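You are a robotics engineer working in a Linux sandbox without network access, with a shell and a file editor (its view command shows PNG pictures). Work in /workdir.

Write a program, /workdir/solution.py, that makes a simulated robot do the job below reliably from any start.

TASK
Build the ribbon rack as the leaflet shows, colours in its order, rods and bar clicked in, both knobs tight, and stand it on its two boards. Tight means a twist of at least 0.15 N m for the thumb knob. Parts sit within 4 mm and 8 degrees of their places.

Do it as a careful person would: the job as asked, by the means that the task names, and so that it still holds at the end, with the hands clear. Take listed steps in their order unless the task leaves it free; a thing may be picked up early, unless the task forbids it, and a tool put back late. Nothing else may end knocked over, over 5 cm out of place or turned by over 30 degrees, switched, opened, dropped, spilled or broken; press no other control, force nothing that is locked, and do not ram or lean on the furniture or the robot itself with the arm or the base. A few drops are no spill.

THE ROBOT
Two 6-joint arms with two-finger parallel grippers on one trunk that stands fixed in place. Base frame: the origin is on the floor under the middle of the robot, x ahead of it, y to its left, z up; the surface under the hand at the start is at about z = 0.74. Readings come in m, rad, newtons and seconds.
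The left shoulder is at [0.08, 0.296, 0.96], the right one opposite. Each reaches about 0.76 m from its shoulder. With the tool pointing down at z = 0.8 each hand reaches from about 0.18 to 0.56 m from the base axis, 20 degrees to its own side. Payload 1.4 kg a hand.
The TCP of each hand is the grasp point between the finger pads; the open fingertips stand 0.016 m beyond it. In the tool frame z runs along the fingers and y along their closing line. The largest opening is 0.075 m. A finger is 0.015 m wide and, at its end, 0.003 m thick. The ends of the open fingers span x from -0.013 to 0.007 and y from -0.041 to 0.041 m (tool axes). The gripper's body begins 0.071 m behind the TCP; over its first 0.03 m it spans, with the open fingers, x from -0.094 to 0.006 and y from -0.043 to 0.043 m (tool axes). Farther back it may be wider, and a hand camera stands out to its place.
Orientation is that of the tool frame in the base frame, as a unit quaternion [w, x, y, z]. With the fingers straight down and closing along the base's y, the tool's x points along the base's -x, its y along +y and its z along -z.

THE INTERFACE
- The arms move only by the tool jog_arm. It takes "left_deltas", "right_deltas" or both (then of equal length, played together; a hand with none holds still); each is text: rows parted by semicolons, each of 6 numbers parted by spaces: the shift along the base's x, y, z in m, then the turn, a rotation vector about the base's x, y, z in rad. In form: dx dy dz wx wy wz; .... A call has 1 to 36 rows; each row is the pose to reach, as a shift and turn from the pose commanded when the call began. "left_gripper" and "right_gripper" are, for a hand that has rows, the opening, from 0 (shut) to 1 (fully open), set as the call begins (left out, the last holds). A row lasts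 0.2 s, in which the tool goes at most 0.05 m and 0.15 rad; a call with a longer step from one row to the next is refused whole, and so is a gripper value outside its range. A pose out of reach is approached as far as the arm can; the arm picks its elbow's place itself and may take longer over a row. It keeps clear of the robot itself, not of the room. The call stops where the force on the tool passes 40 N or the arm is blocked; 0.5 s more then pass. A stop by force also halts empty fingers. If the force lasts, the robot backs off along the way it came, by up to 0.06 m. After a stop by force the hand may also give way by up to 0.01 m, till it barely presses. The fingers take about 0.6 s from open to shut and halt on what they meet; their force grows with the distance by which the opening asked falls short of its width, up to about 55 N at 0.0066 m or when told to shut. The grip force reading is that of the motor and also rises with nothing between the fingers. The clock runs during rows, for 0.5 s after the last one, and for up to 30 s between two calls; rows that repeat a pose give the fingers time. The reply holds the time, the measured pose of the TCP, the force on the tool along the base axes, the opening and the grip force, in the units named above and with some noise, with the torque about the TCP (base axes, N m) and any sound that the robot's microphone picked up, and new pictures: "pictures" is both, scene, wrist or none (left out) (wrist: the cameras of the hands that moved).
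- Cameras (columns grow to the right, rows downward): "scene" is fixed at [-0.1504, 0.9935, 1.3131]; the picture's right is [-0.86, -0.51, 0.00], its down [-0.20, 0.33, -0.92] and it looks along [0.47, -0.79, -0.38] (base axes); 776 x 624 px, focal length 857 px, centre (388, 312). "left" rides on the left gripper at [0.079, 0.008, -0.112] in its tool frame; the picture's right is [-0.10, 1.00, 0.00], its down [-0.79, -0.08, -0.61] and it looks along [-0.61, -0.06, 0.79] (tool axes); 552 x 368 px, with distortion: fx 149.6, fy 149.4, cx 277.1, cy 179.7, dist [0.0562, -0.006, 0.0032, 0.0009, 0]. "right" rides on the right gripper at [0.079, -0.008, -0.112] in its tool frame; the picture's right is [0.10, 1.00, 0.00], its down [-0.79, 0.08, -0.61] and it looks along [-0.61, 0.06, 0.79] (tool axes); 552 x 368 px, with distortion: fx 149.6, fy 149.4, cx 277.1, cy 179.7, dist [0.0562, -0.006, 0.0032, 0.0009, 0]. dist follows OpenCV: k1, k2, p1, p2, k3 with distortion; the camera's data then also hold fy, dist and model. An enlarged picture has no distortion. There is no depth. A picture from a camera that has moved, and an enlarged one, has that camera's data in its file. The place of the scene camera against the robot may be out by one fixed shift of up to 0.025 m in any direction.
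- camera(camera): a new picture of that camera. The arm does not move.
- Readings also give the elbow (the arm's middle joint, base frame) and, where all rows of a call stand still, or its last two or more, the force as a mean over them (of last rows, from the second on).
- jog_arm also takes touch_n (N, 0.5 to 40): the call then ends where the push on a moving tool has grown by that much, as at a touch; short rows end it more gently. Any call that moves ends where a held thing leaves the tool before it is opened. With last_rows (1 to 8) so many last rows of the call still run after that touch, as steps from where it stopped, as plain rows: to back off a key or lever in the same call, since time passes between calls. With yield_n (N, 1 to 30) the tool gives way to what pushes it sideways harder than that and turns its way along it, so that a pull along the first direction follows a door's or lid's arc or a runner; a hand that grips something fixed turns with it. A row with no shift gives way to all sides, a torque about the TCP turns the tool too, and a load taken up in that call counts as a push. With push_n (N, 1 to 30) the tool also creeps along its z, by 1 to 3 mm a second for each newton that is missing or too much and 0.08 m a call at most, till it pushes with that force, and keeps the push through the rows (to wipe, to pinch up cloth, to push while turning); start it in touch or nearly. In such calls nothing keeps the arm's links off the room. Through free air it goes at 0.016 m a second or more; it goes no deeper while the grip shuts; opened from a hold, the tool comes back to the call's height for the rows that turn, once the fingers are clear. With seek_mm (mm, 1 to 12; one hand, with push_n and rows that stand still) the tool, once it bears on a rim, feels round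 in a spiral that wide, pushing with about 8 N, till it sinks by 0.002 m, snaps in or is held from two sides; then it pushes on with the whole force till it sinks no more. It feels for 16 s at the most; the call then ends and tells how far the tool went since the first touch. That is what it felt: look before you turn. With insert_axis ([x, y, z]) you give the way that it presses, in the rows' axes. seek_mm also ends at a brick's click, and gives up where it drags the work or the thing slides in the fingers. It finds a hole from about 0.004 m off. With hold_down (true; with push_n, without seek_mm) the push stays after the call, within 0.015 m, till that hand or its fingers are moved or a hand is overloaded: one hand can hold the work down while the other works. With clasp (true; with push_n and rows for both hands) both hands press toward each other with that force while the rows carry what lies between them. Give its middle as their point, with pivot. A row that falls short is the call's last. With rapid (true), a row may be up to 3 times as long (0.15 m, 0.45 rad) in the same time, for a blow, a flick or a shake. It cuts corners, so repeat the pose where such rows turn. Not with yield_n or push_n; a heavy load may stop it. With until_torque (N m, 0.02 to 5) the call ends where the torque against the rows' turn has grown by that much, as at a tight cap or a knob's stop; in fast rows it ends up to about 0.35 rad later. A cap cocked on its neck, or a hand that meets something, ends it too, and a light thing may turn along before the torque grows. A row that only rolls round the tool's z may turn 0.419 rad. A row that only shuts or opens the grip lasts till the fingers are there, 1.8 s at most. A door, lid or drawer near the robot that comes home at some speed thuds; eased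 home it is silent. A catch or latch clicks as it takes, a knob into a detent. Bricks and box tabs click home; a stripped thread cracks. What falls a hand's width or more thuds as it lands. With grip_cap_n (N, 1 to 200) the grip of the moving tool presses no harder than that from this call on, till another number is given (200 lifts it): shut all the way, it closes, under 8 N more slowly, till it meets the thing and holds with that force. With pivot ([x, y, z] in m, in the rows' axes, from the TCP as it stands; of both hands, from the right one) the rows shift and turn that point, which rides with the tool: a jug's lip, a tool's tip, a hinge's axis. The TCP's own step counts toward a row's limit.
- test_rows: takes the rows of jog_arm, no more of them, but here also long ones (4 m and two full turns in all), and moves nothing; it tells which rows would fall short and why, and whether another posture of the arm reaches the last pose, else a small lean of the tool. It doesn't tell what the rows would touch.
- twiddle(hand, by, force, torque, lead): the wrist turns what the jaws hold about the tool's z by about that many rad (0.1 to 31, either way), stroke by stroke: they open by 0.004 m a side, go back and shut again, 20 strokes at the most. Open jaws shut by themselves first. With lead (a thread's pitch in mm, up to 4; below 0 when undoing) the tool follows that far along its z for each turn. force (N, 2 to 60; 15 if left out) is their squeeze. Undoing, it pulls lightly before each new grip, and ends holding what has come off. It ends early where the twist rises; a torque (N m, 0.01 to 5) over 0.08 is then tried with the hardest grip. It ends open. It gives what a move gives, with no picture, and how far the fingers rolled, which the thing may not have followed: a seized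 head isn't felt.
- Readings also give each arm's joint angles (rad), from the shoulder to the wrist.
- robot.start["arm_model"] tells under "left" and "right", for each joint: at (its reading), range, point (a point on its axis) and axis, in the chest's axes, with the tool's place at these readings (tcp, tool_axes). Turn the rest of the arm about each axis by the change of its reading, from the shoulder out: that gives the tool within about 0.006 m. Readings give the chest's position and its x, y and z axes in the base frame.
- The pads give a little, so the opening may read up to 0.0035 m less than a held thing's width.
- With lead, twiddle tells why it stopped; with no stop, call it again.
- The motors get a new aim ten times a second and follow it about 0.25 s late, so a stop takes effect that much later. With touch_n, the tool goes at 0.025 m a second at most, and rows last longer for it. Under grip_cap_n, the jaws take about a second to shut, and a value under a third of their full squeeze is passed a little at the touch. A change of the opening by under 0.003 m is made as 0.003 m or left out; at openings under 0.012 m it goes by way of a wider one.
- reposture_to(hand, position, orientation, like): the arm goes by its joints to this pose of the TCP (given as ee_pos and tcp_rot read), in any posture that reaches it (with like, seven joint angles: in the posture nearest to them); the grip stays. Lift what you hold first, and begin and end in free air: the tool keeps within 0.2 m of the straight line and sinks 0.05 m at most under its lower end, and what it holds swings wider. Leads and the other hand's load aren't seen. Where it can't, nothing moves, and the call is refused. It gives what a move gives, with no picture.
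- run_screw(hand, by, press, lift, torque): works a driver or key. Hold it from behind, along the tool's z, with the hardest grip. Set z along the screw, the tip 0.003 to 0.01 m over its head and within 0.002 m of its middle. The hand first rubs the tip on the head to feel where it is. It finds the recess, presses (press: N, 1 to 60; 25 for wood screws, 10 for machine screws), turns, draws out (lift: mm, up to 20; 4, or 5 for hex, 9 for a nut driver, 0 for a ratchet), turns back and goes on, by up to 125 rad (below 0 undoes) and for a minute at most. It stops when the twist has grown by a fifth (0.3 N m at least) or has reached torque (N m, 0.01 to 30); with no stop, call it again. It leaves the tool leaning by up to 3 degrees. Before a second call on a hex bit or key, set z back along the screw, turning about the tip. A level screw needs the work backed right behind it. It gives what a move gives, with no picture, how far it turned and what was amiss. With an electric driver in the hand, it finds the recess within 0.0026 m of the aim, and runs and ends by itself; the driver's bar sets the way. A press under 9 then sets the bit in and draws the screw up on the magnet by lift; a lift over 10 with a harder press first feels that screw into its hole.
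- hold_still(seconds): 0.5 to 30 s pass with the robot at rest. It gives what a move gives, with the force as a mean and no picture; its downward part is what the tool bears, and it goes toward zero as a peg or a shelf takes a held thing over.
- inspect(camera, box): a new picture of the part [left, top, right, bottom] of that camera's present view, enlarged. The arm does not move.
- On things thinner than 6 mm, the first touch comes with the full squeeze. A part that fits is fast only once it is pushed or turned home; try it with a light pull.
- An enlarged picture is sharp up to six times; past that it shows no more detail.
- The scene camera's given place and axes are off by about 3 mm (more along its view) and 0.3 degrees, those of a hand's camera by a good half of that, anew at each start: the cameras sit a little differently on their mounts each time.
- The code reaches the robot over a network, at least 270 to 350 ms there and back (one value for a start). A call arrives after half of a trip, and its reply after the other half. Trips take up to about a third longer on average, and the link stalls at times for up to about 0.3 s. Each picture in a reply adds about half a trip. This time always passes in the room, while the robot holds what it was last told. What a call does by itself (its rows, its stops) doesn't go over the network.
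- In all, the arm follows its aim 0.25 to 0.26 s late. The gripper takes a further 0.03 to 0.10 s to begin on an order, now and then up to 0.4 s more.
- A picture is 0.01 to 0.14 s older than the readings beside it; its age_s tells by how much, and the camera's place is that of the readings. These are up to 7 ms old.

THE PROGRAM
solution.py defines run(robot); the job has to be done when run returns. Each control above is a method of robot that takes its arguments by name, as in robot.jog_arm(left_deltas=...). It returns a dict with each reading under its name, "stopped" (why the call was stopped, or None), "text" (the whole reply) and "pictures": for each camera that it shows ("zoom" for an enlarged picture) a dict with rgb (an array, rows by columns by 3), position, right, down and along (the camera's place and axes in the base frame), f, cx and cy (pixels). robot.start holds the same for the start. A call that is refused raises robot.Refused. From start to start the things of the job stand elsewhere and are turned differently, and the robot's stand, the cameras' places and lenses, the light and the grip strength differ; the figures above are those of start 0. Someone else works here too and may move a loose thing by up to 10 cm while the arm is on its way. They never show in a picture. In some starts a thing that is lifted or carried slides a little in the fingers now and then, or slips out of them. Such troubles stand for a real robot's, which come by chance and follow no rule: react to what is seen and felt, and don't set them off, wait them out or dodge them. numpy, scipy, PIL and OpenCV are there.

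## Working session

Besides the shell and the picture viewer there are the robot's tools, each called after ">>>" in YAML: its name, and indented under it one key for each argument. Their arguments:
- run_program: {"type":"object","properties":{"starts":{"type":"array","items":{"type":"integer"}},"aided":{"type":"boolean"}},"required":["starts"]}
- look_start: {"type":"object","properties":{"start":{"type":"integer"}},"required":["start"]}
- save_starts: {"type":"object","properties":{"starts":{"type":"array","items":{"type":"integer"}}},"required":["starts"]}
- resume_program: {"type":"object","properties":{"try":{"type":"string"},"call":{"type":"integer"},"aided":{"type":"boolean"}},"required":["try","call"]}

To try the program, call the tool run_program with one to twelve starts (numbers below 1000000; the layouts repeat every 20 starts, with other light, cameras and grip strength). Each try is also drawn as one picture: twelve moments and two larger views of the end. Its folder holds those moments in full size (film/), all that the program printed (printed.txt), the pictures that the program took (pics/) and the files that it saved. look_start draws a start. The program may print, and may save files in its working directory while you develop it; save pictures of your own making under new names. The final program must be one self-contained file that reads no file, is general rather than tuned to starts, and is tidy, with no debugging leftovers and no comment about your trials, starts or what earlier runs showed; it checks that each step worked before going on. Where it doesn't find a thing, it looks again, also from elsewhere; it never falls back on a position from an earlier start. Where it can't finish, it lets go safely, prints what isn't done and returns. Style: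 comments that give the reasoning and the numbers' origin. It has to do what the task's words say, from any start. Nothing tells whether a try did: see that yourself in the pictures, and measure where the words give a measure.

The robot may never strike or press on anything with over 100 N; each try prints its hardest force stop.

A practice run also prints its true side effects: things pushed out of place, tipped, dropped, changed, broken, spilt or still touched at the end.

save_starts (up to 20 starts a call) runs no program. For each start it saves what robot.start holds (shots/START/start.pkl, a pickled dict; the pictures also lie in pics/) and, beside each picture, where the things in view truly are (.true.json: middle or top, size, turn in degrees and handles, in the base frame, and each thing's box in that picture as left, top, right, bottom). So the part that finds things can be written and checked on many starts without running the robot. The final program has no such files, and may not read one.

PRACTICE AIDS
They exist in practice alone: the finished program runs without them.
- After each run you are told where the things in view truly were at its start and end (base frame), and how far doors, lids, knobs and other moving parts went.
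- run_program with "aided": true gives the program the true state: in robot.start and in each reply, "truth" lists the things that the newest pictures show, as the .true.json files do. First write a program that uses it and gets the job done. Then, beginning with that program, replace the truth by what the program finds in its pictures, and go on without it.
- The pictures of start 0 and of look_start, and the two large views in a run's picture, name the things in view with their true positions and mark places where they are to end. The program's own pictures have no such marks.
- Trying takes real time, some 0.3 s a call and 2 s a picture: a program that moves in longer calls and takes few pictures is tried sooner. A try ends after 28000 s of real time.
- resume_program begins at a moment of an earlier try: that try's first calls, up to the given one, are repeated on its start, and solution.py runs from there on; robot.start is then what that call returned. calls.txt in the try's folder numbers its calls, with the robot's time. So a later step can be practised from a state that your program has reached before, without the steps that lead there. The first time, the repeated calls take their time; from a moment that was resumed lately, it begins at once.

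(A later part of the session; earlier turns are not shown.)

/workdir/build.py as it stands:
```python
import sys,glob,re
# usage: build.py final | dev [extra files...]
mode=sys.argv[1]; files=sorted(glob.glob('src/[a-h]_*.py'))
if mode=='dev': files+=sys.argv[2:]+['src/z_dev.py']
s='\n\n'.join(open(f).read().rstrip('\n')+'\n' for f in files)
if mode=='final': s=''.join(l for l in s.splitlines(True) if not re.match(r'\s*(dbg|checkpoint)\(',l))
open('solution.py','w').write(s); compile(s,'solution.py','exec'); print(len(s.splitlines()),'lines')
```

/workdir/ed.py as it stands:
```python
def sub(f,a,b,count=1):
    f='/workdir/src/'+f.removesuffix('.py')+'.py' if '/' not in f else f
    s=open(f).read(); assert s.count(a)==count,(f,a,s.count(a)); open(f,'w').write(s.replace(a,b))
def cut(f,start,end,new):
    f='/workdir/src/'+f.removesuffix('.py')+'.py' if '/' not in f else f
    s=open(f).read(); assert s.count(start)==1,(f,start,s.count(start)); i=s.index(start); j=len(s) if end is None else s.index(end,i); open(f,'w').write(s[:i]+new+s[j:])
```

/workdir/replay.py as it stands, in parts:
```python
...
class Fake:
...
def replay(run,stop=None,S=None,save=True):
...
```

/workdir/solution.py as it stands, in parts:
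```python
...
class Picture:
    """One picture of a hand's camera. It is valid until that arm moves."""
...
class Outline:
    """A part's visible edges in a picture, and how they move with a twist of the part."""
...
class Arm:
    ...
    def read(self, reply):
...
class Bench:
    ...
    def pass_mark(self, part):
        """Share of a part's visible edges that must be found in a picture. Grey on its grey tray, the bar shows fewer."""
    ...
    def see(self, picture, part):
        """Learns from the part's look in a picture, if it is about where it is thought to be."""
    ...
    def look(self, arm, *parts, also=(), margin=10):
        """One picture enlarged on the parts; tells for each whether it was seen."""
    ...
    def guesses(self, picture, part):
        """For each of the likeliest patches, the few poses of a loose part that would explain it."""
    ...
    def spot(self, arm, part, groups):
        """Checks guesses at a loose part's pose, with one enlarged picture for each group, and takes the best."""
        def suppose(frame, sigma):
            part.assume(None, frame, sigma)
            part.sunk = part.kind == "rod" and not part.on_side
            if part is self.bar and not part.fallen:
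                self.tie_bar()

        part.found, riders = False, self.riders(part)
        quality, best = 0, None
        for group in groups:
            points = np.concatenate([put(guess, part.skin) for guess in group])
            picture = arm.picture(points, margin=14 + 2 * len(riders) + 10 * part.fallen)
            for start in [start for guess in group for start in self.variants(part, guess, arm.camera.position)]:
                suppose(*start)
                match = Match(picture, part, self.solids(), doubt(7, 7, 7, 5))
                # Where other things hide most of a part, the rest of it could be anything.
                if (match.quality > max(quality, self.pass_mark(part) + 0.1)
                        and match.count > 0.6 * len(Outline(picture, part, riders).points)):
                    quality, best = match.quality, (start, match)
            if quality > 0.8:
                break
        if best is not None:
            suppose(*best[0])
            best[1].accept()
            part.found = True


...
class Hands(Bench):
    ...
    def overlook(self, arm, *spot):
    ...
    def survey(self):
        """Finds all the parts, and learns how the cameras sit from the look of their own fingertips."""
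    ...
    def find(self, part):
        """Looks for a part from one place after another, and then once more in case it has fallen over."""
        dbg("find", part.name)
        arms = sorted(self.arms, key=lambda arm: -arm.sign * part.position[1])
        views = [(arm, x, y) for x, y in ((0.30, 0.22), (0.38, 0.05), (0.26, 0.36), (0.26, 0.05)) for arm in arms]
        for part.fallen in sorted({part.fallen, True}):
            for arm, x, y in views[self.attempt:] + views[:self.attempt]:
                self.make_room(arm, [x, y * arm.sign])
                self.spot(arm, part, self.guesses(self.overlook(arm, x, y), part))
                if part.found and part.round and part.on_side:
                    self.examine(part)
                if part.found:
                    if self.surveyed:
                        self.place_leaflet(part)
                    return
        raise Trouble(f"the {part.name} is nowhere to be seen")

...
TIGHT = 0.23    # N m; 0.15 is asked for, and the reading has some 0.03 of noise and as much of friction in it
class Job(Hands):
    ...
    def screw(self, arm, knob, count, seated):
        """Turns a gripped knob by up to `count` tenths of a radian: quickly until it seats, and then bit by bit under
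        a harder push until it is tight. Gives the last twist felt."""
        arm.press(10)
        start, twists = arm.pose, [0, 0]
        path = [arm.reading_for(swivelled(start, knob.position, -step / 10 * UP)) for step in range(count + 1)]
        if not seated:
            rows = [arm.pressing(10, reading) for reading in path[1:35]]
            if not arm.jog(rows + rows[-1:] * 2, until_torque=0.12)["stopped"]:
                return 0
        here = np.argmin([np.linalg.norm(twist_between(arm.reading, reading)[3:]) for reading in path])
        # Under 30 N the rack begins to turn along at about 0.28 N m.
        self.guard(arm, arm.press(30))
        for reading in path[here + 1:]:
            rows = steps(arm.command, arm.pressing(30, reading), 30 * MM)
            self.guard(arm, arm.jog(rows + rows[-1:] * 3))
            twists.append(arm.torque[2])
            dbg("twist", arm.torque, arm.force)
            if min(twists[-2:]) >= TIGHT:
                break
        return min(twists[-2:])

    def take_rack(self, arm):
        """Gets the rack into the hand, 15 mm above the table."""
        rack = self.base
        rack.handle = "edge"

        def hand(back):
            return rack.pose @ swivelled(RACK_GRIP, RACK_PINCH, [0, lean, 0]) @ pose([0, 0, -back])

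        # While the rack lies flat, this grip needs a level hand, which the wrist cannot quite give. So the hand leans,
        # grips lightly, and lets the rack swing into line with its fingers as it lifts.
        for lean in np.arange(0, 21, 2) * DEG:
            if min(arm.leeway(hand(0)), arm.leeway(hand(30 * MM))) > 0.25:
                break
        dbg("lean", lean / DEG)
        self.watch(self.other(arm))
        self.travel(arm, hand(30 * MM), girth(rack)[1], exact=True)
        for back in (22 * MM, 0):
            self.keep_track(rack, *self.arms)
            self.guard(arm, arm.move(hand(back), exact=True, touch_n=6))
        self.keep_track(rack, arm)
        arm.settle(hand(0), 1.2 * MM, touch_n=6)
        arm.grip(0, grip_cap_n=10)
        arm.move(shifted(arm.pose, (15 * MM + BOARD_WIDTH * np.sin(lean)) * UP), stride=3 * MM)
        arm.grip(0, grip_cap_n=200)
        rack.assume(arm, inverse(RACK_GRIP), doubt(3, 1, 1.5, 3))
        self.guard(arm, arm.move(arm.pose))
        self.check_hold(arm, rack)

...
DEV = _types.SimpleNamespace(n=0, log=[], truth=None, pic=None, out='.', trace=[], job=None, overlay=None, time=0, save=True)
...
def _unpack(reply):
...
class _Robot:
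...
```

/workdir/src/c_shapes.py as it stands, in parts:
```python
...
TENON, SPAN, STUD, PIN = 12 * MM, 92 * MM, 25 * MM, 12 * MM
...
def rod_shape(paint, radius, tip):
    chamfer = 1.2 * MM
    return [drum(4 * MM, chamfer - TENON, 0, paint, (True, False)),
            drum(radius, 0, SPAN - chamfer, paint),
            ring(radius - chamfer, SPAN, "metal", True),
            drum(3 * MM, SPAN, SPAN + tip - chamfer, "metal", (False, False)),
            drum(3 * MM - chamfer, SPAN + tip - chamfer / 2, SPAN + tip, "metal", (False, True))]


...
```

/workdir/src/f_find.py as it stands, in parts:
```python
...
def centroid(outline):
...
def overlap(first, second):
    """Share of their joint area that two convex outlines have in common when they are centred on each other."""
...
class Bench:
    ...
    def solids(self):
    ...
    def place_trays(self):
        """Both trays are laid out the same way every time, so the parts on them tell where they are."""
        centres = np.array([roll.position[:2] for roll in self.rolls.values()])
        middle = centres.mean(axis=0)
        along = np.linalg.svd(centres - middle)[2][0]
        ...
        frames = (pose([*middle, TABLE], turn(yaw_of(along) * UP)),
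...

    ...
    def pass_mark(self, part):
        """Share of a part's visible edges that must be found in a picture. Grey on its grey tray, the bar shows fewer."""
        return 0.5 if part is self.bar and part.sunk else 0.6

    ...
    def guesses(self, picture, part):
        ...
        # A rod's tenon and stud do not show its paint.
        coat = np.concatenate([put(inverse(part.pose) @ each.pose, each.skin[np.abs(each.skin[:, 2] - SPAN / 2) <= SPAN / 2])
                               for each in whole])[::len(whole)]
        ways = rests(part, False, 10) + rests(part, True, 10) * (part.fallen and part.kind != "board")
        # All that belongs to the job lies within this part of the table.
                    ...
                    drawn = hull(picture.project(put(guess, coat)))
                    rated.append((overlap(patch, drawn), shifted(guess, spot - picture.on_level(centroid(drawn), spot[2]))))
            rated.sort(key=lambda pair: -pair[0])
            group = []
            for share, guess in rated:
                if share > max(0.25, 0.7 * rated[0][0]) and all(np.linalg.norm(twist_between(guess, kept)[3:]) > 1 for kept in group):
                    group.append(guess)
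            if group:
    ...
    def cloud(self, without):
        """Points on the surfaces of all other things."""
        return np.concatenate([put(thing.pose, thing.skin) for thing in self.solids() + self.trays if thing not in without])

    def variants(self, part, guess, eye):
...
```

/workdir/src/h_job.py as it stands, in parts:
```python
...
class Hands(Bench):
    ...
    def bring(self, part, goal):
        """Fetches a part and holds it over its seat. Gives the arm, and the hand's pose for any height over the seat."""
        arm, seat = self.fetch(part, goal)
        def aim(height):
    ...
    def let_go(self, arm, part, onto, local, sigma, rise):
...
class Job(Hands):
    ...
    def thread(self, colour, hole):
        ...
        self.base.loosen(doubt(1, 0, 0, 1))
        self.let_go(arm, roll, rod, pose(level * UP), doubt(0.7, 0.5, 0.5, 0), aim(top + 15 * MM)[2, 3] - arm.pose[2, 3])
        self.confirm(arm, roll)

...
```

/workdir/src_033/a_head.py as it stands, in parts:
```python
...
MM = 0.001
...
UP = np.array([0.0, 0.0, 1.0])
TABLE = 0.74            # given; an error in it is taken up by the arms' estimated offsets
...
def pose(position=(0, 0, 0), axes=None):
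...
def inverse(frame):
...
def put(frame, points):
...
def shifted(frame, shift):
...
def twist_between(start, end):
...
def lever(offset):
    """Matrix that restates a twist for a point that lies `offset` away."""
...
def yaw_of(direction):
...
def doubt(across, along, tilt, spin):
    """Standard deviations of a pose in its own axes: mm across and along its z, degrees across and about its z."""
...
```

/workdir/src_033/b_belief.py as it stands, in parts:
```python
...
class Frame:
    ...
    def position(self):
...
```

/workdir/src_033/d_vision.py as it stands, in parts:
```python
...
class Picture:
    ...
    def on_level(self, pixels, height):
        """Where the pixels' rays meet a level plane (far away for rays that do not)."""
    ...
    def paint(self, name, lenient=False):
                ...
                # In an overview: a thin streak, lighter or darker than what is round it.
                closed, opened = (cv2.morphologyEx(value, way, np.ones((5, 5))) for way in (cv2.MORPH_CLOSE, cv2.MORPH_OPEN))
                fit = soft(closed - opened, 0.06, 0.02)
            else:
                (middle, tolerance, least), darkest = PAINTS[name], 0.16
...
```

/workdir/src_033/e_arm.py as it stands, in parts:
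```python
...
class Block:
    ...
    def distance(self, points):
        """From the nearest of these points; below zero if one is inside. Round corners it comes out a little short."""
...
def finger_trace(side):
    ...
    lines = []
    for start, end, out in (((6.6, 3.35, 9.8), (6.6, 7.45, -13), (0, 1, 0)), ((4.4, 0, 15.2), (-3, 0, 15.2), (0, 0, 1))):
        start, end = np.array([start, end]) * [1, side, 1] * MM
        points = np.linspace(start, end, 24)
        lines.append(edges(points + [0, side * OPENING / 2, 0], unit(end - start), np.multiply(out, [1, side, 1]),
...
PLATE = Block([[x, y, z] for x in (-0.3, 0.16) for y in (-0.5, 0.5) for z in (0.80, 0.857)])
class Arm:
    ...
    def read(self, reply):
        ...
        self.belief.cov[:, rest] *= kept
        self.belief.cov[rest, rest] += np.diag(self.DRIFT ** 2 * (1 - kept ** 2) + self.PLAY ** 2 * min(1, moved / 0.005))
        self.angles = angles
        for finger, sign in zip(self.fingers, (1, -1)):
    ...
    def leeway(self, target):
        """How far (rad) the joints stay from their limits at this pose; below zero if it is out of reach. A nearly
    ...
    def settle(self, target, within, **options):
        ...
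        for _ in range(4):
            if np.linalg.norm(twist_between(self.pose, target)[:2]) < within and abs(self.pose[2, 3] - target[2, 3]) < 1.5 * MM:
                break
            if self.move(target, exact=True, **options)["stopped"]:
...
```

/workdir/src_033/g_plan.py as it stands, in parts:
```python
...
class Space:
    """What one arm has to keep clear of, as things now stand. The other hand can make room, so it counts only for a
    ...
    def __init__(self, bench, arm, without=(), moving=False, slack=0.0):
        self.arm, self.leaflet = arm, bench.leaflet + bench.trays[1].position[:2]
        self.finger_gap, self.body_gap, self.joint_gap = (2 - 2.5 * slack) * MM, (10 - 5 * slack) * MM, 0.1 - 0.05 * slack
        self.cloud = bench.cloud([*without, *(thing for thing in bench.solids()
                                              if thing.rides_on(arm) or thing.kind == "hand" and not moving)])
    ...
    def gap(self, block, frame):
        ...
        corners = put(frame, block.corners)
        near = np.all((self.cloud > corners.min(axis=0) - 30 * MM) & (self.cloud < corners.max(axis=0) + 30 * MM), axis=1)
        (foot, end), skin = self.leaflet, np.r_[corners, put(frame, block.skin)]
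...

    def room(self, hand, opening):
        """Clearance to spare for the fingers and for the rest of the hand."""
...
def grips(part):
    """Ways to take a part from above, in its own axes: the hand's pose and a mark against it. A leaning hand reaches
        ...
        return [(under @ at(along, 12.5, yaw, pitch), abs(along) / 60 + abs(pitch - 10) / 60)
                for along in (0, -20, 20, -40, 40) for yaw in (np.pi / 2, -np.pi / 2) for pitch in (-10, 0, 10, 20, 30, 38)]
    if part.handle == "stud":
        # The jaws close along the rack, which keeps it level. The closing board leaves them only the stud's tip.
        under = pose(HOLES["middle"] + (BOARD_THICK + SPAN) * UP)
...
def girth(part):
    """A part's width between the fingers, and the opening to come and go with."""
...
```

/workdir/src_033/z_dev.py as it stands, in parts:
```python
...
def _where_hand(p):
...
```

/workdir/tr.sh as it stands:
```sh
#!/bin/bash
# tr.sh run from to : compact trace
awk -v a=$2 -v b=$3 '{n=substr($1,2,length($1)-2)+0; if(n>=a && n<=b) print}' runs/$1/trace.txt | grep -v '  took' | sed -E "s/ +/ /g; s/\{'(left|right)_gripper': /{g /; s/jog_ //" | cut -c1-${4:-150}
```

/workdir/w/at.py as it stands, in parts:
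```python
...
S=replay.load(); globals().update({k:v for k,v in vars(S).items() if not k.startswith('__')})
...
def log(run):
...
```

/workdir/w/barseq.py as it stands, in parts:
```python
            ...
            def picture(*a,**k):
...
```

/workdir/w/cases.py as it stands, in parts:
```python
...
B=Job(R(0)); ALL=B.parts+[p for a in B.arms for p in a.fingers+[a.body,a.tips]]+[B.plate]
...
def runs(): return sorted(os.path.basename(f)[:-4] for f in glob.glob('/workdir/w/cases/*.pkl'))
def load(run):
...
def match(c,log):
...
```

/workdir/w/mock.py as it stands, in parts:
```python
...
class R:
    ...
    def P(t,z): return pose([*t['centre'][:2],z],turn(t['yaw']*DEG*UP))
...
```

```bash
cd /workdir; sed -i 's/ring(radius - chamfer, SPAN, "metal", True)/ring(radius - chamfer, SPAN, paint, True)/' src/c_shapes.py; python build.py dev; cd w; python reg.py rod | head -2; python reg.py teal | head -2; python reg.py rack | head -2; cd ..; ./tr.sh 033_start54 78 103 150
```

```text
2094 lines
rod            0  506 old [0.57 0.71 0.87] new [0.57 0.71 0.87] fails 16 15 surprise>2 84 30
rod            1   80 old [0.79 0.84 0.9 ] new [0.77 0.84 0.93] fails 0 0 surprise>2 1 1
teal board     0 1250 old [0.69 0.77 0.87] new [0.67 0.74 0.87] fails 16 16 surprise>2 62 64
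teal board     1   25 old [0.81 0.83 0.91] new [0.81 0.83 0.91] fails 0 0 surprise>2 0 0
rack           0   70 old [0.76 0.82 0.89] new [0.76 0.82 0.89] fails 0 0 surprise>2 6 6
rack           1   20 old [0.79 0.82 0.87] new [0.79 0.82 0.87] fails 0 0 surprise>2 1 1
[78] match guide bar q 0.48 n 99 s 3.3 mm [-0.2 -0.5 -1.7] deg [-2.6 2. -0. ] f 465
[79] match guide bar q 0.64 n 80 s 3.2 mm [10.3 11.7 -3.8] deg [ 4.9 -4.1 0. ] f 422
[80] ~ r 22r [-4.6 -6.6 5.2] 16.4° -> [252.2 -14. 849. ] F [-1. -1. -1.] w 9.7 t125 
[81] match guide bar q 0.58 n 103 s 2.1 mm [-0.4 -1.1 2.2] deg [-0.5 -0.3 -0.1] f 523
[82] match guide bar q 0.71 n 97 s 2.1 mm [-4.3 -7. 3.6] deg [-9.9 6.4 -0. ] f 467
[83] ~ l 22r [ 37.2 -177.9 -60.8] 91.6° {g 1.0} -> [327.5 264.6 914.2] F [0. 0. 1.] w 75.0 t131 
[84] match teal board q 0.94 n 348 s 1.0 mm [-1.9 0.6 0.4] deg [-0.1 -0.1 -0. ] f 902
[85] match teal board q 0.95 n 482 s 1.5 mm [-0.1 2.1 -0.1] deg [0.4 0. 0.1] f 598
[86] match guide bar q 0.70 n 57 s 7.6 mm [ 0.6 -0.2 -3.5] deg [-0.5 -1.4 -0.1] f 586
[86] match teal board q 0.91 n 229 s 0.4 mm [-0. -0. 0.] deg [ 0. -0. 0.] f 586
[87] ~ r 15r [ -3.2 -2.3 -15.4] 12.2° {'touch_n': 4} -> [248.5 -17.3 833.4] F [-0. 1. -1.] w 9.7 t137 
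[88] ~ r 14r [0.5 0.4 0.5] 0.1° {'touch_n': 4} -> [249.4 -15.8 833.7] F [-0. -0. -1.] w 9.7 t141 
[89] match guide bar q 0.63 n 79 s 3.7 mm [ 0.3 -0.2 0.4] deg [ 0.1 -0.4 -0.1] f 363
[89] match teal board q 0.96 n 336 s 1.1 mm [-0.2 1.3 0.1] deg [ 0.2 -0. 0.2] f 363
[90] match guide bar q 0.60 n 53 s 4.4 mm [ 0.8 0.8 -2.2] deg [-0.3 -0.5 -0.1] f 572
[90] match teal board q 0.91 n 221 s 0.6 mm [ 0. -0. 0.1] deg [ 0. -0. 0.] f 572
[91] match guide bar q 0.73 n 69 s 3.9 mm [0.3 0. 0.3] deg [ 0.1 -0.4 -0.2] f 363
[91] match teal board q 0.96 n 343 s 0.3 mm [-0. 0. -0.] deg [ 0. -0. 0.] f 363
[92] ~ r 14r [ 0.1 0.9 -0.1] 0.5° {'touch_n': 4} -> [249. -14.7 834.7] F [ 1. -1. -0.] w 9.7 t146 
[93] ~ r 14r [ 0.3 -0.3 -0.6] 0.1° {'touch_n': 4} -> [249.3 -15.6 833.8] F [-0. -0. -0.] w 9.7 t150 
[94] ~ r 13r [-0.5 -0.4 -9. ] 0.1° -> [251.8 -10. 832.4] F [-1. -2. 4.] w 9.7 t153 
[94] feel guide bar [0. 0.] [0.49 0.75] [2.2 5.22 7.7 ]
[95] ~ r 4r [-0.8 -2.2 8. ] 0.0° -> [249.7 -14.7 832.2] F [ 1. 1. -1.] w 9.7 t155 
[96] match guide bar q 0.76 n 83 s 6.1 mm [ 0.9 2.3 -3.4] deg [-0.4 -1.6 -0.2] f 785
[96] match teal board q 0.89 n 301 s 3.5 mm [2.6 2.8 0. ] deg [ 0. -0. -2.3] f 785
[97] ~ r 14r [ 2.4 5.7 -8. ] 2.3° -> [250.5 -12.6 824.5] F [-1. 0. -0.] w 9.7 t159 
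[97] feel guide bar [0. 0.] [1.37 2.84] [-1.45 -2.98 -0.3 ]
[98] ~ r 13r [-0.1 -0.1 -8. ] 0.2° -> [251.3 -12.6 822. ] F [-1. -1. 4.] w 9.7 t162 
[98] proud 4.211389388225295
[99] ~ r 17r [-25.2 -40.3 -25.6] 10.5° -> [250.4 -13.5 819.7] F [ 1. 1. 12.] w 9.7 t166 heard: snap
[100] ~ r 17r [25.2 39.3 28.5] 10.4° -> [251.2 -11.9 821.9] F [-0. -0. 1.] w 9.7 t171 
[101] ~ r 1r [0. 0. 0.] 0.0° {g 0.313} -> [251.4 -12. 821.9] F [-1. -1. -0.] w 23.8 t172 
[102] ~ r 8r [ 1.8 0.8 72.2] 0.7° -> [253.4 -12.2 890.1] F [ 0. 0. -1.] w 23.8 t174 
[103] match teal board q 0.90 n 510 s 0.6 mm [0.6 0.2 0.2] deg [ 0.1 0.1 -0.4] f 470
```

```bash
cd /workdir/w; cat > t2.py <<'EOF'
from cases import *
import collections
D=collections.defaultdict(list)
for r in runs():
    C=pickle.load(open(f'cases/{r}.pkl','rb')); last=None
    for c in C:
        if c['held'] and c['q']>=.6 and c['count']>=10:
            arm=B.left if c['side']=='left' else B.right
            tool=c['cam']@inverse(arm.mount); P=c['state'][c['part']][0]
            t=np.kron(np.eye(2),tool[:3,:3].T)@lever(tool[:3,3]-P[:3,3])@c['twist']
            t=np.r_[t[:3]*1e3,np.degrees(t[3:])]
            kind=c['name'].split()[-1]; first=last!=c['part']; last=c['part']
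            D[kind,first].append(t)
            if abs(t[:3]).max()>2.5 or abs(t[3:]).max()>2.5: print(r,c['n'],c['name'],first,'q%.2f'%c['q'],t.round(1))
for k,v in sorted(D.items()): v=np.abs(v); print(k,len(v),np.percentile(v,90,axis=0).round(1),v.max(0).round(1))
EOF
python t2.py
```

```text
033_start41 2 fingertips True q0.91 [-0.8  0.3  2.8  0.1  0.  -0.1]
033_start41 107 guide bar True q0.87 [ -8.9  -0.2 -10.4  -0.1   3.2   0. ]
033_start41 658 rack True q0.91 [ 0.1 -0.1  1.  -0.4 -3.6  0.2]
033_start46 2 fingertips True q0.95 [0.4 0.7 4.7 0.1 0.  0. ]
033_start48 2 fingertips True q1.00 [ 1.7 -0.3 -3.2 -0.  -0.   0.1]
033_start50 603 rack True q0.87 [ 0.1  0.1  1.8 -0.2 -3.2  0.5]
033_start51 2 fingertips True q1.00 [ 0.4  3.   1.3 -0.2 -0.  -0.1]
033_start51 73 guide bar False q0.89 [-5.7  0.4  3.   0.1 -0.7  0. ]
033_start51 613 rack True q0.90 [ 0.9  0.3  1.9 -0.2 -4.7  0.7]
033_start52 2 fingertips True q0.87 [ 0.3  1.5  2.8 -0.2  0.2  0.2]
033_start52 592 rack True q0.85 [ 1.  -0.   1.3  0.3 -3.3  0.5]
033_start53 655 rack True q0.88 [-0.  -0.   2.8 -0.2 -1.3  0.7]
033_start54 4 fingertips True q1.00 [-1.2  1.5  3.3 -0.1  0.1 -0. ]
033_start54 74 guide bar True q0.62 [ 6.7 -0.5 -8.   0.1 -2.2 -0. ]
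033_start54 79 guide bar False q0.64 [-6.7  0.4  6.2 -0.5 -6.4  0.2]
033_start54 82 guide bar False q0.71 [-7.2 -0.5 -3.3 -0.6 11.8  0.1]
033_start54 667 rack True q0.82 [ 0.5  0.   2.2 -0.2 -3.2  0.5]
('bar', False) 32 [1.8 0.2 1.5 0.3 1.3 0.1] [ 7.2  0.5  6.2  0.6 11.8  0.2]
('bar', True) 10 [6.9 0.6 8.2 0.3 2.3 0.1] [ 8.9  0.7 10.4  0.3  3.2  0.1]
('board', False) 44 [0.  0.1 0.1 0.4 0.1 0. ] [0.4 0.9 0.2 0.8 0.1 0.1]
('board', True) 21 [0.5 0.9 0.2 0.5 0.1 0.2] [0.9 1.6 0.5 0.6 0.1 0.3]
('fingertips', True) 20 [2.1 1.5 3.2 0.2 0.1 0.2] [2.1 3.  4.7 0.3 0.2 0.3]
('knob', False) 60 [0.1 0.1 0.2 0.3 0.1 0.1] [0.4 0.3 0.8 0.5 0.2 0.1]
('knob', True) 20 [0.5 0.7 0.8 0.5 0.5 0.1] [0.7 0.8 1.4 0.7 0.7 0.2]
('rack', False) 10 [0.1 0.2 0.7 0.6 0.  0.3] [0.1 0.2 0.7 0.7 0.  0.3]
('rack', True) 10 [1.  0.2 2.5 0.3 3.7 0.7] [1.3 0.3 2.8 0.4 4.7 0.7]
('rod', False) 60 [0.5 0.1 0.7 0.2 0.4 0.1] [1.2 0.1 1.8 0.2 1.1 0.2]
('rod', True) 20 [2.  1.  1.7 0.3 1.4 0.2] [2.5 1.3 2.4 0.4 2.  0.3]
('roll', False) 240 [0.1 0.1 0.1 0.  0.1 0. ] [0.2 0.2 0.3 0.1 0.3 0. ]
('roll', True) 80 [0.6 0.8 0.5 0.1 0.2 0. ] [1.  1.2 1.1 0.5 0.3 0.2]
```

```bash
cd /workdir; for r in runs/033_*; do awk -v r=${r: -2} '/===== screwing/{printf "\n%s %s: ", r, substr($3,26,3)} / stroke /{printf "| " } / twist /{gsub(/[\[\]]/," "); printf "%s ", $5} /tight, gap/{printf "gap %.1f", $4} /match teal/{last=$0} /MISHAP/{printf "MISHAP "}' $r/trace.txt; done; echo; for r in runs/033_*; do grep -B5 "tight, gap" $r/trace.txt | grep "match teal" | sed -E 's/.*q/q/' | tr '\n' ' '; echo; done
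```

```text
MISHAP MISHAP MISHAP MISHAP 
41 far: | | | | | | | | 0.05 0.06 0.08 0.1 0.16 0.16 0.25 0.26 gap 0.6
41 mid: | | | | | | | | 0.15 0.16 0.21 0.23 0.32 gap 0.2
46 far: | | | | | | | | 0.08 0.16 0.16 0.16 0.19 0.18 0.27 0.21 0.37 0.17 0.32 0.2 0.21 0.28 0.4 MISHAP | 0.19 0.23 0.12 0.15 0.29 0.31 gap 1.0
46 mid: | | | | | | | | 0.06 0.13 0.14 0.19 0.26 0.29 gap 0.2
48 far: | | | | | | | | 0.09 0.14 0.13 0.18 0.2 0.31 0.36 gap 0.4
48 mid: | | | | | | | | 0.06 0.12 0.11 0.17 0.2 0.25 0.25 gap 0.3
50 far: | | | | | | | | 0.15 0.19 0.26 0.24 gap 0.2
50 mid: | | | | | | | | 0.08 0.13 0.15 0.15 0.16 0.23 0.26 gap 0.1MISHAP MISHAP 
51 far: | | | | | | | | 0.05 0.05 0.1 0.13 0.16 0.18 0.17 0.24 0.29 gap 0.4
51 mid: | | | | | | | | 0.04 0.06 0.04 0.09 0.15 0.19 0.27 0.26 gap 0.3
52 far: | | | | | | | | 0.13 0.13 0.17 0.26 0.22 0.28 0.35 gap 0.1
52 mid: | | | | | | | | 0.09 0.15 0.16 0.22 0.2 0.27 0.3 gap 0.3
53 far: MISHAP | | | | | | | | 0.19 0.17 0.2 0.22 0.22 0.24 0.34 gap -0.3
53 mid: | | | | | | | | 0.12 0.14 0.16 0.17 0.24 0.21 0.24 0.29 gap -0.0MISHAP 
54 far: | | | | | | | | 0.11 0.14 0.09 -0.01 0.11 0.16 0.21 0.24 0.25 gap 0.2
54 mid: MISHAP | | | | | | | | 0.06 0.1 0.12 0.14 0. 0.06 0.15 0.2 0.19 0.23 0.32 gap 0.3
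56 far: | | | | | | | | 0.14 0.14 0.22 0.24 0.25 gap -0.3
56 mid: | | | | | | | | 0.12 0.1 -0.03 0.1 0.14 0.18 0.19 0.17 0.24 0.26 gap 0.4
59 far: | | | | | | | | 0.09 0.17 0.22 0.25 0.29 gap 0.3
59 mid: | | | | | | | | 0.04 0.14 0.11 0.14 0. 0.1 0.21 0.22 0.24 0.25 gap -0.0
q 0.83 n 254 s 3.9 mm [-0.1  8.8 -0.1] deg [ 0.1 -0.2 -5.2] f 293 q 0.91 n 374 s 1.1 mm [-1.2 -1.2 -0. ] deg [ 0.1 -0.   1. ] f 366 
q 0.91 n 243 s 3.2 mm [ 3.6  6.1 -0. ] deg [ 0.   0.  -3.5] f 357 q 0.88 n 390 s 0.8 mm [-0.  -1.3  0.4] deg [-0.   0.1  1.1] f 376 
q 0.80 n 419 s 2.1 mm [0.9 4.  0.2] deg [ 0.1 -0.1 -3.8] f 294 q 0.91 n 363 s 0.9 mm [ 0.1 -1.2  0.2] deg [ 0.1 -0.   1.3] f 368 
q 0.91 n 423 s 2.2 mm [ 0.7  3.3 -0.4] deg [-0.1  0.1 -4. ] f 294 q 0.92 n 235 s 0.6 mm [ 0.1 -1.2 -0.1] deg [-0.   0.   1.2] f 359 
q 0.88 n 220 s 1.0 mm [ 1.5  0.3 -0.1] deg [ 0.2 -0.1  0.5] f 294 q 0.88 n 197 s 0.8 mm [ 0.2 -0.8 -0.3] deg [-0.  -0.1  1.7] f 341 
q 0.90 n 436 s 0.4 mm [ 0.7 -0.4  0.2] deg [-0.  -0.   0.4] f 298 q 0.93 n 236 s 1.1 mm [ 0.3 -2.3  0. ] deg [-0.   0.1  1. ] f 360 
q 0.53 n 305 s 6.4 mm [ 2.4 12.7 -1.3] deg [ 0.8 -0.2 -9.1] f 294 q 0.83 n 373 s 3.9 mm [ 2.4 12.1 -0.7] deg [ 0.1 -0.2 -9.6] f 281 q 0.93 n 301 s 0.8 mm [-1.1 -0.2  0.1] deg [ 0.1 -0.1  1. ] f 368 
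q 0.79 n 323 s 4.4 mm [-0.3  5.7  0.8] deg [ 0.   0.8 -4.5] f 291 q 0.76 n 201 s 2.0 mm [-0.1 -2.5 -0.5] deg [-0.5  0.1  1.3] f 338 
q 0.92 n 418 s 0.5 mm [ 0.6 -0.3  0.2] deg [ 0.  -0.1  0.6] f 292 q 0.80 n 201 s 1.5 mm [-0.1 -2.   0. ] deg [-0.3 -0.1  1.2] f 338 
q 0.87 n 427 s 1.4 mm [0.5 2.  0.1] deg [-0.  -0.1 -2.9] f 294 q 0.85 n 234 s 2.3 mm [-1.3 -1.4  0.5] deg [-0.2  0.5  0.9] f 344 
```

```bash
cd /workdir/w; cat > t3.py <<'EOF'
from at import *
f=glob.glob('/workdir/runs/033_start53/ck*far_rod.pkl'); print(f)
job=pickle.load(open([x for x in f if 'screwing' in x][0],'rb'))[0]
print('leaflet',job.leaflet+job.trays[1].position[:2],'tray',job.trays[1].position, np.degrees(yaw_of(job.trays[1].pose[:3,0])))
for k in job.knobs: print(k.position,k.found)
k=job.knobs[0]; sp=Space(job,job.right)
for g,m in grips(k)[::7]:
    h=k.pose@g; print(S._where_hand(h),'%.2f'%job.right.leeway(h),np.array(sp.room(h,girth(k)[1]))*1e3)
print([ (t['name'],t['centre']) for t in log('033_start53')[411+1][2].get('truth') or log('033_start53')[410][2].get('truth') ])
EOF
python t3.py; grep "knob" ../runs/033_start53/trace.txt | head -12 | cut -c1-130
```

```text
['/workdir/runs/033_start53/ck408_screwing_a_knob_onto_the_far_rod.pkl']
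leaflet [ 0.54 -0.33] tray [ 0.37 -0.24  0.74] 1.7079865329451625
[ 0.43 -0.41  0.74] True
[ 0.42 -0.4   0.74] True
[ 431. -413.  766.] yaw -0 pitch -15 0.34 [-3.04 15.71]
[ 426. -414.  765.] yaw 15 pitch 24 0.99 [-3.96 64.75]
[ 428. -415.  765.] yaw 45 pitch 12 0.95 [-3.07 53.56]
[ 430. -415.  765.] yaw 75 pitch 0 0.51 [-3.38 33.94]
[ 431. -413.  766.] yaw 105 pitch -15 0.08 [ 3.76 51.86]
[ 433. -417.  765.] yaw 120 pitch 24 -0.48 [ 4.89 57.76]
[ 434. -415.  765.] yaw 150 pitch 12 -0.91 [-2.43 72.64]
[ 433. -413.  765.] yaw 180 pitch 0 -0.70 [-3.35 47.22]
[ 431. -413.  766.] yaw -150 pitch -15 -0.04 [-4.27 51.78]
[ 434. -409.  765.] yaw -135 pitch 24 -0.06 [-3.45 13.95]
[ 432. -409.  765.] yaw -105 pitch 12 0.59 [-2.06 60.33]
[ 430. -411.  765.] yaw -75 pitch -0 0.82 [ 4.74 58.91]
[ 431. -413.  766.] yaw -45 pitch -15 0.39 [ 0.03 48.1 ]
[ 426. -410.  765.] yaw -30 pitch 24 0.95 [-2.43 54.51]
[('rack end board', [0.317, -0.012, 0.747]), ('closing board', [0.317, -0.013, 0.853]), ('ribbon roll', [0.301, -0.008, 0.763]), ('ribbon roll', [0.301, -0.008, 0.783]), ('ribbon roll', [0.301, -0.008, 0.806]), ('ribbon roll', [0.302, -0.008, 0.831]), ('ribbon roll', [0.368, -0.01, 0.767]), ('ribbon roll', [0.368, -0.01, 0.792]), ('ribbon roll', [0.367, -0.01, 0.815]), ('ribbon roll', [0.368, -0.011, 0.835]), ('reel rod', [0.301, -0.008, 0.807]), ('thumb knob', [0.533, -0.364, 0.747]), ('reel rod', [0.367, -0.01, 0.807]), ('thumb knob', [0.436, -0.414, 0.747]), ('guide bar', [0.249, -0.007, 0.8]), ('reel tray', [0.39, 0.177, 0.745])]
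[22]     match knob q 0.94 n 89 s 0.3 mm [-1.5  0.2  0.4] deg [ 0.  0. -0.] f 920
[22]       took knob [ 439.7 -413.4  744.5] yaw 0.0 tilt 0.0
[23]     match knob q 0.35 n 16 s 0.1 mm [1.1 0.8 0.1] deg [-0.  0. -0.] f 932
[24]     match knob q 0.16 n 76 s 1.3 mm [-12.6 -10.6  -3.2] deg [-0.  -0.1  0. ] f 945
[25]     match knob q 0.19 n 32 s 0.4 mm [ -3.9 -13.4   0.3] deg [ 0.  0. -0.] f 952
[25] find knob
[27]     match knob q 0.34 n 15 s 0.1 mm [ 4.5 -0.6  0.1] deg [ 0.  0. -0.] f 910
[28]     match knob q 1.00 n 43 s 1.4 mm [-9.1  3.8  3.5] deg [-0. -0. -0.] f 929
[29]     match knob q 0.34 n 17 s 0.3 mm [-1.7 -9.9  0.1] deg [-0. -0. -0.] f 910
[31]     match knob unseen 0
[32]     match knob unseen 0
[35]     match knob unseen 0
```

```bash
cd /workdir; awk '/=====.*laying/{exit} {print}' runs/033_start53/trace.txt | sed -n '36,200p' | sed -E "s/ +/ /g" | cut -c1-120; for r in runs/033_*; do echo $r $(awk '/=====.*laying/{exit} {print}' $r/trace.txt | grep "] find" | cut -d' ' -f1,3-); done
```

```text
[20] took rod [ 485.5 -288.7 758. ] yaw 0.0 tilt 0.3
[21] match guide bar q 0.93 n 119 s 0.4 mm [ 0.2 -0.1 -0.3] deg [-0. 0.3 -0. ] f 899
[21] took guide bar [ 482.7 -178.5 757.9] yaw 0.0 tilt 0.6
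[22] match knob q 0.94 n 89 s 0.3 mm [-1.5 0.2 0.4] deg [ 0. 0. -0.] f 920
[22] took knob [ 439.7 -413.4 744.5] yaw 0.0 tilt 0.0
[23] match knob q 0.35 n 16 s 0.1 mm [1.1 0.8 0.1] deg [-0. 0. -0.] f 932
[24] match knob q 0.16 n 76 s 1.3 mm [-12.6 -10.6 -3.2] deg [-0. -0.1 0. ] f 945
[25] match knob q 0.19 n 32 s 0.4 mm [ -3.9 -13.4 0.3] deg [ 0. 0. -0.] f 952
[25] find knob
[27] match knob q 0.34 n 15 s 0.1 mm [ 4.5 -0.6 0.1] deg [ 0. 0. -0.] f 910
[28] match knob q 1.00 n 43 s 1.4 mm [-9.1 3.8 3.5] deg [-0. -0. -0.] f 929
[29] match knob q 0.34 n 17 s 0.3 mm [-1.7 -9.9 0.1] deg [-0. -0. -0.] f 910
[31] match knob unseen 0
[32] match knob unseen 0
[33] ~ jog_ l 16r [ 83.7 -169.5 1.2] 1.2° {'left_gripper': 1.0} -> [382.4 51.8 993.2] F [-1. 0. -0.] w 74.9 t32 
[35] match knob unseen 0
[36] match knob q 0.48 n 45 s 0.8 mm [-5.7 -3.3 -0.1] deg [-0.2 0.3 -0.1] f 916
[37] match knob q 0.16 n 95 s 0.4 mm [11.3 5.4 -0.4] deg [ 0. 0.1 -0. ] f 929
[38] match knob q 0.32 n 67 s 1.5 mm [ 7.5 -10.5 -8.7] deg [-0.1 0.3 -0.4] f 900
[39] ~ jog_ l 22r [-102.2 393.4 -20.7] 1.3° {'left_gripper': 1.0} -> [279.7 442.6 972. ] F [0. 1. 0.] w 74.9 t40 
[40] ~ jog_ r 16r [ 72. 176.5 1.6] 2.3° {'right_gripper': 1.0} -> [372.9 -41.8 992.8] F [-1. 0. 0.] w 74.9 t44 
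[42] match knob q 0.17 n 93 s 0.5 mm [ 7. -1.9 -2.5] deg [-0.1 0.1 0.1] f 936
[43] match knob q 0.97 n 47 s 0.7 mm [0.6 5.2 1.8] deg [ 0.2 0.1 -0.1] f 917
[44] match knob q 0.18 n 88 s 0.3 mm [ 8.3 6.3 -1. ] deg [-0. 0. 0.] f 923
[45] ~ jog_ l 12r [-19.2 -80.7 19.7] 0.3° {'left_gripper': 1.0} -> [261.3 363.8 989.6] F [0. 0. 0.] w 74.9 t51 
[47] match knob q 0.21 n 63 s 0.5 mm [ 9.4 -13.8 1. ] deg [-0.2 -0. 0. ] f 907
[48] match knob unseen 0
[49] match knob q 1.00 n 39 s 0.4 mm [-2.1 1.5 0.4] deg [ 0.1 -0.1 -0.1] f 958
[50] match knob q 1.00 n 95 s 0.6 mm [ 4.3 -16. -2. ] deg [ 0.1 -0.1 -0. ] f 954
[50] took knob [ 432.8 -389.5 743.5] yaw 0.0 tilt 0.0
runs/033_start41 [24] rod [26] black roll [33] guide bar
runs/033_start46
runs/033_start48
runs/033_start50
runs/033_start51 [25] rod [27] black roll [38] guide bar
runs/033_start52 [22] rod [24] guide bar
runs/033_start53 [25] knob
runs/033_start54 [24] rod [26] knob [45] guide bar
runs/033_start56
runs/033_start59
```

```bash
cd /workdir; cat > w/e2.py <<'EOF'
import sys; sys.path.insert(0,'/workdir')
from ed import *
sub('f_find','''                # Where other things hide most of a part, the rest of it could be anything.
                if (match.quality > max(quality, self.pass_mark(part) + 0.1)
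                        and match.count > 0.6 * len(Outline(picture, part, riders).points)):
                    quality, best = match.quality, (start, match)
''','''                if match.quality > max(quality, self.pass_mark(part) + 0.1):
                    # Where other things hide much of a part, the rest could be anything, unless it fits very well.
                    shown = match.count / max(len(Outline(picture, part, riders).points), 1)
                    if shown > (0.4 if match.quality > 0.9 else 0.6):
                        quality, best = match.quality, (start, match)
''')
sub('h_job','''                self.spot(arm, part, self.guesses(self.overlook(arm, x, y), part))
''','''                overview = self.overlook(arm, x, y)
                # A twin has to be pinned down in this view first, or it might be taken for the part.
                for twin in self.parts:
                    if twin.name == part.name and twin.found:
                        self.look(arm, twin, margin=20)
                self.spot(arm, part, self.guesses(overview, part))
''')
cut('h_job','''            if min(twists[-2:]) >= TIGHT:''','''    def take_rack''','''            # Two of the last three readings count, as the twist comes in jerks once the rack slips.
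            if np.median(twists[-3:]) >= TIGHT:
                break
        return np.median(twists[-3:])

''')
sub('h_job','start, twists = arm.pose, [0, 0]','start, twists = arm.pose, [0, 0, 0]')
EOF
python w/e2.py; python build.py dev; cd w; cat > t1.py <<'EOF'
import sys,pickle,cv2,numpy as np,importlib.util
sys.path.insert(0,'/workdir'); import replay
for run,stop,name in (('033_start53',50,'knobs'),):
    spec=importlib.util.spec_from_file_location('solution',f'/workdir/runs/{run}/solution.py'); S=importlib.util.module_from_spec(spec); spec.loader.exec_module(S)
    S.DEV.save=False
    L=pickle.load(open('/workdir/runs/'+run+'/log.pkl','rb')); job=S.Job(S._Robot(replay.Fake(S,L,stop-1)))
    try: job.survey()
    except replay.End as e: print(e)
    arm=job.left; data=S._unpack(L[stop][2])['pictures']['zoom']; pic=S.Picture(data,arm.camera,arm.gains)
    print(job.see(pic,job.knobs[0]),S.DEV.trace[-2:])
EOF
python t1.py
```

```text
2101 lines
end of log
True ['[49]     match knob q 1.00 n 97 s 2.1 mm [-1.8  8.7 -9.1] deg [ 0.6  0.1 -0.6] f 954', '[49]       took knob [ 439.4 -409.9  744.3] yaw 0.0 tilt 0.0']
```

```bash
cd /workdir; cat build.py; python build.py final; awk 'length>120{print FILENAME": "FNR": "length}' src/[a-h]_*.py; python -m pyflakes solution.py 2>&1 | head; python - <<'EOF'
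import ast,re,collections
s=open('/workdir/solution.py').read(); t=ast.parse(s)
names=set()
for n in ast.walk(t):
    if isinstance(n,(ast.FunctionDef,ast.ClassDef)): names.add(n.name)
    if isinstance(n,ast.Name) and isinstance(n.ctx,ast.Store): names.add(n.id)
    if isinstance(n,ast.Attribute) and isinstance(n.ctx,ast.Store): names.add(n.attr)
    if isinstance(n,ast.arg): names.add(n.arg)
    if isinstance(n,ast.alias): names.add(n.name)
print([n for n in names if len(re.findall(r'\b'+n+r'\b',s))<2])
EOF
grep -n "dbg(" src/[a-h]_*.py | wc -l
```

```text
import sys,glob,re
# usage: build.py final | dev [extra files...]
mode=sys.argv[1]; files=sorted(glob.glob('src/[a-h]_*.py'))
if mode=='dev': files+=sys.argv[2:]+['src/z_dev.py']
s='\n\n'.join(open(f).read().rstrip('\n')+'\n' for f in files)
if mode=='final': s=''.join(l for l in s.splitlines(True) if not re.match(r'\s*(dbg|checkpoint)\(',l))
open('solution.py','w').write(s); compile(s,'solution.py','exec'); print(len(s.splitlines()),'lines')
1985 lines
src/d_vision.py: 84: 125
src/e_arm.py: 38: 121
src/e_arm.py: 106: 122
src/e_arm.py: 227: 128
src/f_find.py: 92: 122
src/f_find.py: 146: 125
src/f_find.py: 164: 124
src/f_find.py: 168: 134
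src/f_find.py: 176: 124
src/g_plan.py: 10: 122
src/g_plan.py: 18: 122
src/g_plan.py: 20: 121
src/g_plan.py: 104: 124
src/h_job.py: 288: 121
src/h_job.py: 433: 121
python3.13: No module named pyflakes
['numpy']
12
```

```bash
cd /workdir; cat > w/e2.py <<'EOF'
import sys; sys.path.insert(0,'/workdir')
from ed import *
sub('d_vision','''                closed, opened = (cv2.morphologyEx(value, way, np.ones((5, 5))) for way in (cv2.MORPH_CLOSE, cv2.MORPH_OPEN))
''','''                closed, opened = (cv2.morphologyEx(value, way, np.ones((5, 5)))
                                  for way in (cv2.MORPH_CLOSE, cv2.MORPH_OPEN))
''')
sub('e_arm','''    for start, end, out in (((6.6, 3.35, 9.8), (6.6, 7.45, -13), (0, 1, 0)), ((4.4, 0, 15.2), (-3, 0, 15.2), (0, 0, 1))):
''','''    for start, end, out in (((6.6, 3.35, 9.8), (6.6, 7.45, -13), (0, 1, 0)),
                            ((4.4, 0, 15.2), (-3, 0, 15.2), (0, 0, 1))):
''')
sub('e_arm','''        self.belief.cov[rest, rest] += np.diag(self.DRIFT ** 2 * (1 - kept ** 2) + self.PLAY ** 2 * min(1, moved / 0.005))
''','''        fresh = self.DRIFT ** 2 * (1 - kept ** 2) + self.PLAY ** 2 * min(1, moved / 0.005)
        self.belief.cov[rest, rest] += np.diag(fresh)
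''')
sub('e_arm','''            if np.linalg.norm(twist_between(self.pose, target)[:2]) < within and abs(self.pose[2, 3] - target[2, 3]) < 1.5 * MM:
''','''            miss = twist_between(self.pose, target)
            if np.linalg.norm(miss[:2]) < within and abs(miss[2]) < 1.5 * MM:
''')
sub('f_find','''Share of a part's visible edges that must be found in a picture. Grey on its grey tray, the bar shows fewer.''','''Share of a part's visible edges that a picture has to show; fewer of the grey bar on its grey tray.''')
sub('f_find','''        coat = np.concatenate([put(inverse(part.pose) @ each.pose, each.skin[np.abs(each.skin[:, 2] - SPAN / 2) <= SPAN / 2])
                               for each in whole])[::len(whole)]
''','''        coats = [each.skin[(each.skin[:, 2] >= 0) & (each.skin[:, 2] <= SPAN)] for each in whole]
        coat = np.concatenate([put(inverse(part.pose) @ each.pose, points)
                               for each, points in zip(whole, coats)])[::len(whole)]
''')
sub('f_find','''                    rated.append((overlap(patch, drawn), shifted(guess, spot - picture.on_level(centroid(drawn), spot[2]))))
''','''                    centred = shifted(guess, spot - picture.on_level(centroid(drawn), spot[2]))
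                    rated.append((overlap(patch, drawn), centred))
''')
sub('f_find','''                if share > max(0.25, 0.7 * rated[0][0]) and all(np.linalg.norm(twist_between(guess, kept)[3:]) > 1 for kept in group):
''','''                distinct = all(np.linalg.norm(twist_between(guess, kept)[3:]) > 1 for kept in group)
                if distinct and share > max(0.25, 0.7 * rated[0][0]):
''')
sub('f_find','''        return np.concatenate([put(thing.pose, thing.skin) for thing in self.solids() + self.trays if thing not in without])
''','''        things = [thing for thing in self.solids() + self.trays if thing not in without]
        return np.concatenate([put(thing.pose, thing.skin) for thing in things])
''')
sub('f_find','''Both trays are laid out the same way every time, so the parts on them tell where they are.''','''The parts have fixed places on their trays, so they tell where the trays and the leaflet are.''')
sub('g_plan','''        self.finger_gap, self.body_gap, self.joint_gap = (2 - 2.5 * slack) * MM, (10 - 5 * slack) * MM, 0.1 - 0.05 * slack
''','''        self.finger_gap, self.body_gap = (2 - 2.5 * slack) * MM, (10 - 5 * slack) * MM
        self.joint_gap = 0.1 - 0.05 * slack
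''')
cut('g_plan','''        near = np.all((self.cloud''','''    def room(''','''        low, high = corners.min(axis=0) - 30 * MM, corners.max(axis=0) + 30 * MM
        near = self.cloud[np.all((self.cloud > low) & (self.cloud < high), axis=1)]
        (foot, end), skin = self.leaflet, np.r_[corners, put(frame, block.skin)]
        heights = skin[:, 2] - TABLE
        from_leaflet = np.maximum(foot + 0.3 * heights - skin[:, 0], end - skin[:, 1]).min()
        return min(block.distance(put(inverse(frame), near)), PLATE.distance(skin), heights.min(), from_leaflet)

''')
sub('g_plan','''                for along in (0, -20, 20, -40, 40) for yaw in (np.pi / 2, -np.pi / 2) for pitch in (-10, 0, 10, 20, 30, 38)]
''','''                for along in (0, -20, 20, -40, 40) for yaw in (np.pi / 2, -np.pi / 2)
                for pitch in (-10, 0, 10, 20, 30, 38)]
''')
sub('h_job','''Fetches a part and holds it over its seat. Gives the arm, and the hand's pose for any height over the seat.''','''Fetches a part and holds it over its seat. Gives the arm, and the hand's pose for any height over it.''')
sub('h_job','''        self.let_go(arm, roll, rod, pose(level * UP), doubt(0.7, 0.5, 0.5, 0), aim(top + 15 * MM)[2, 3] - arm.pose[2, 3])
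''','''        rise = aim(top + 15 * MM)[2, 3] - arm.pose[2, 3]
        self.let_go(arm, roll, rod, pose(level * UP), doubt(0.7, 0.5, 0.5, 0), rise)
''')
EOF
python w/e2.py; python build.py dev; awk 'length>120{print FILENAME": "FNR": "length}' src/[a-h]_*.py; cd w; cat pl.py | head -40; time python pl.py q 0 2 9 15 2>&1 | tail -20
```

```text
2114 lines
from mock import *
import time
for n in map(int,sys.argv[2:]):
    b=stand_in(n); t=time.time(); out=[]
    for name,step in b.steps():
        k=len(S.DEV.trace)
        try: step()
        except (Mishap,Trouble) as e: out.append('FAIL %s: %s'%(name,e)); break
        tr=S.DEV.trace[k:]; ch=[l for l in tr if 'choose' in l]
        if sys.argv[1]=='v': print(name,*tr[:6],sep='\n   ')
        if ch: out.append(ch[-1].split('yaw')[0].split('[')[1].split()[-1][0]+ch[-1].split()[-1]+('*%d'%len(ch) if len(ch)>1 else '')+('!' if any('LEEWAY' in l for l in tr) else ''))
    print(n,'%.0fs'%(time.time()-t),(b.base.position[:2]*1e3).round(),*out,flush=True)
0 22s [320.  70.] l-10 r22 r32 r32 l18 l18 r28 l18 l18 l18 l18 l18 r10 r12 r0
2 19s [320.  70.] r20 r22 r32 r32 l18 l18 l18 l18 l18 l18 l18 l18 r10 r12 r0
9 21s [320.  68.] l-10 r22 r32 r32 l18 l18 l-18 l28 l18 l-18 l28 l18 r10 r12 r0
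15 22s [320.  70.] r-10*7 r22 r32 r32 l18 l18 r28 l28 l18 l18 l28 l18 r10 r12 r0
real	1m24.309s
user	1m30.504s
sys	0m0.184s
```

```bash
cd /workdir; sed -n 1,8p runs/033_start53/calls.txt | cut -c1-300; ls runs/033_start53/pics | head -6; ls runs/033_start53/pics | wc -l; cat runs/033_start53/printed.txt | head; df -h /workdir | tail -1; du -sh runs; python build.py final; python - <<'EOF'
import importlib.util
spec=importlib.util.spec_from_file_location('s','/workdir/solution.py'); S=importlib.util.module_from_spec(spec); spec.loader.exec_module(S); print('ok')
EOF
grep -n "dbg\|checkpoint\|_where" solution.py; cp -r src src_034
```

```text
1 2.3 s jog_arm
2 2.8 s inspect
3 6.2 s jog_arm
4 6.7 s inspect
5 7.3 s camera
6 7.9 s inspect
7 8.8 s inspect
8 9.5 s inspect
000_left.json
000_left.png
000_right.json
000_right.png
000_scene.json
000_scene.png
546
While screwing a knob onto the far rod: there is no room for the hand at the knob.
The rack is built and stands on its boards.
calls 671 pics 271 cpu 62
/dev/vda        252G  7.5G   74G  10% /
6.0G	runs
1998 lines
ok
```

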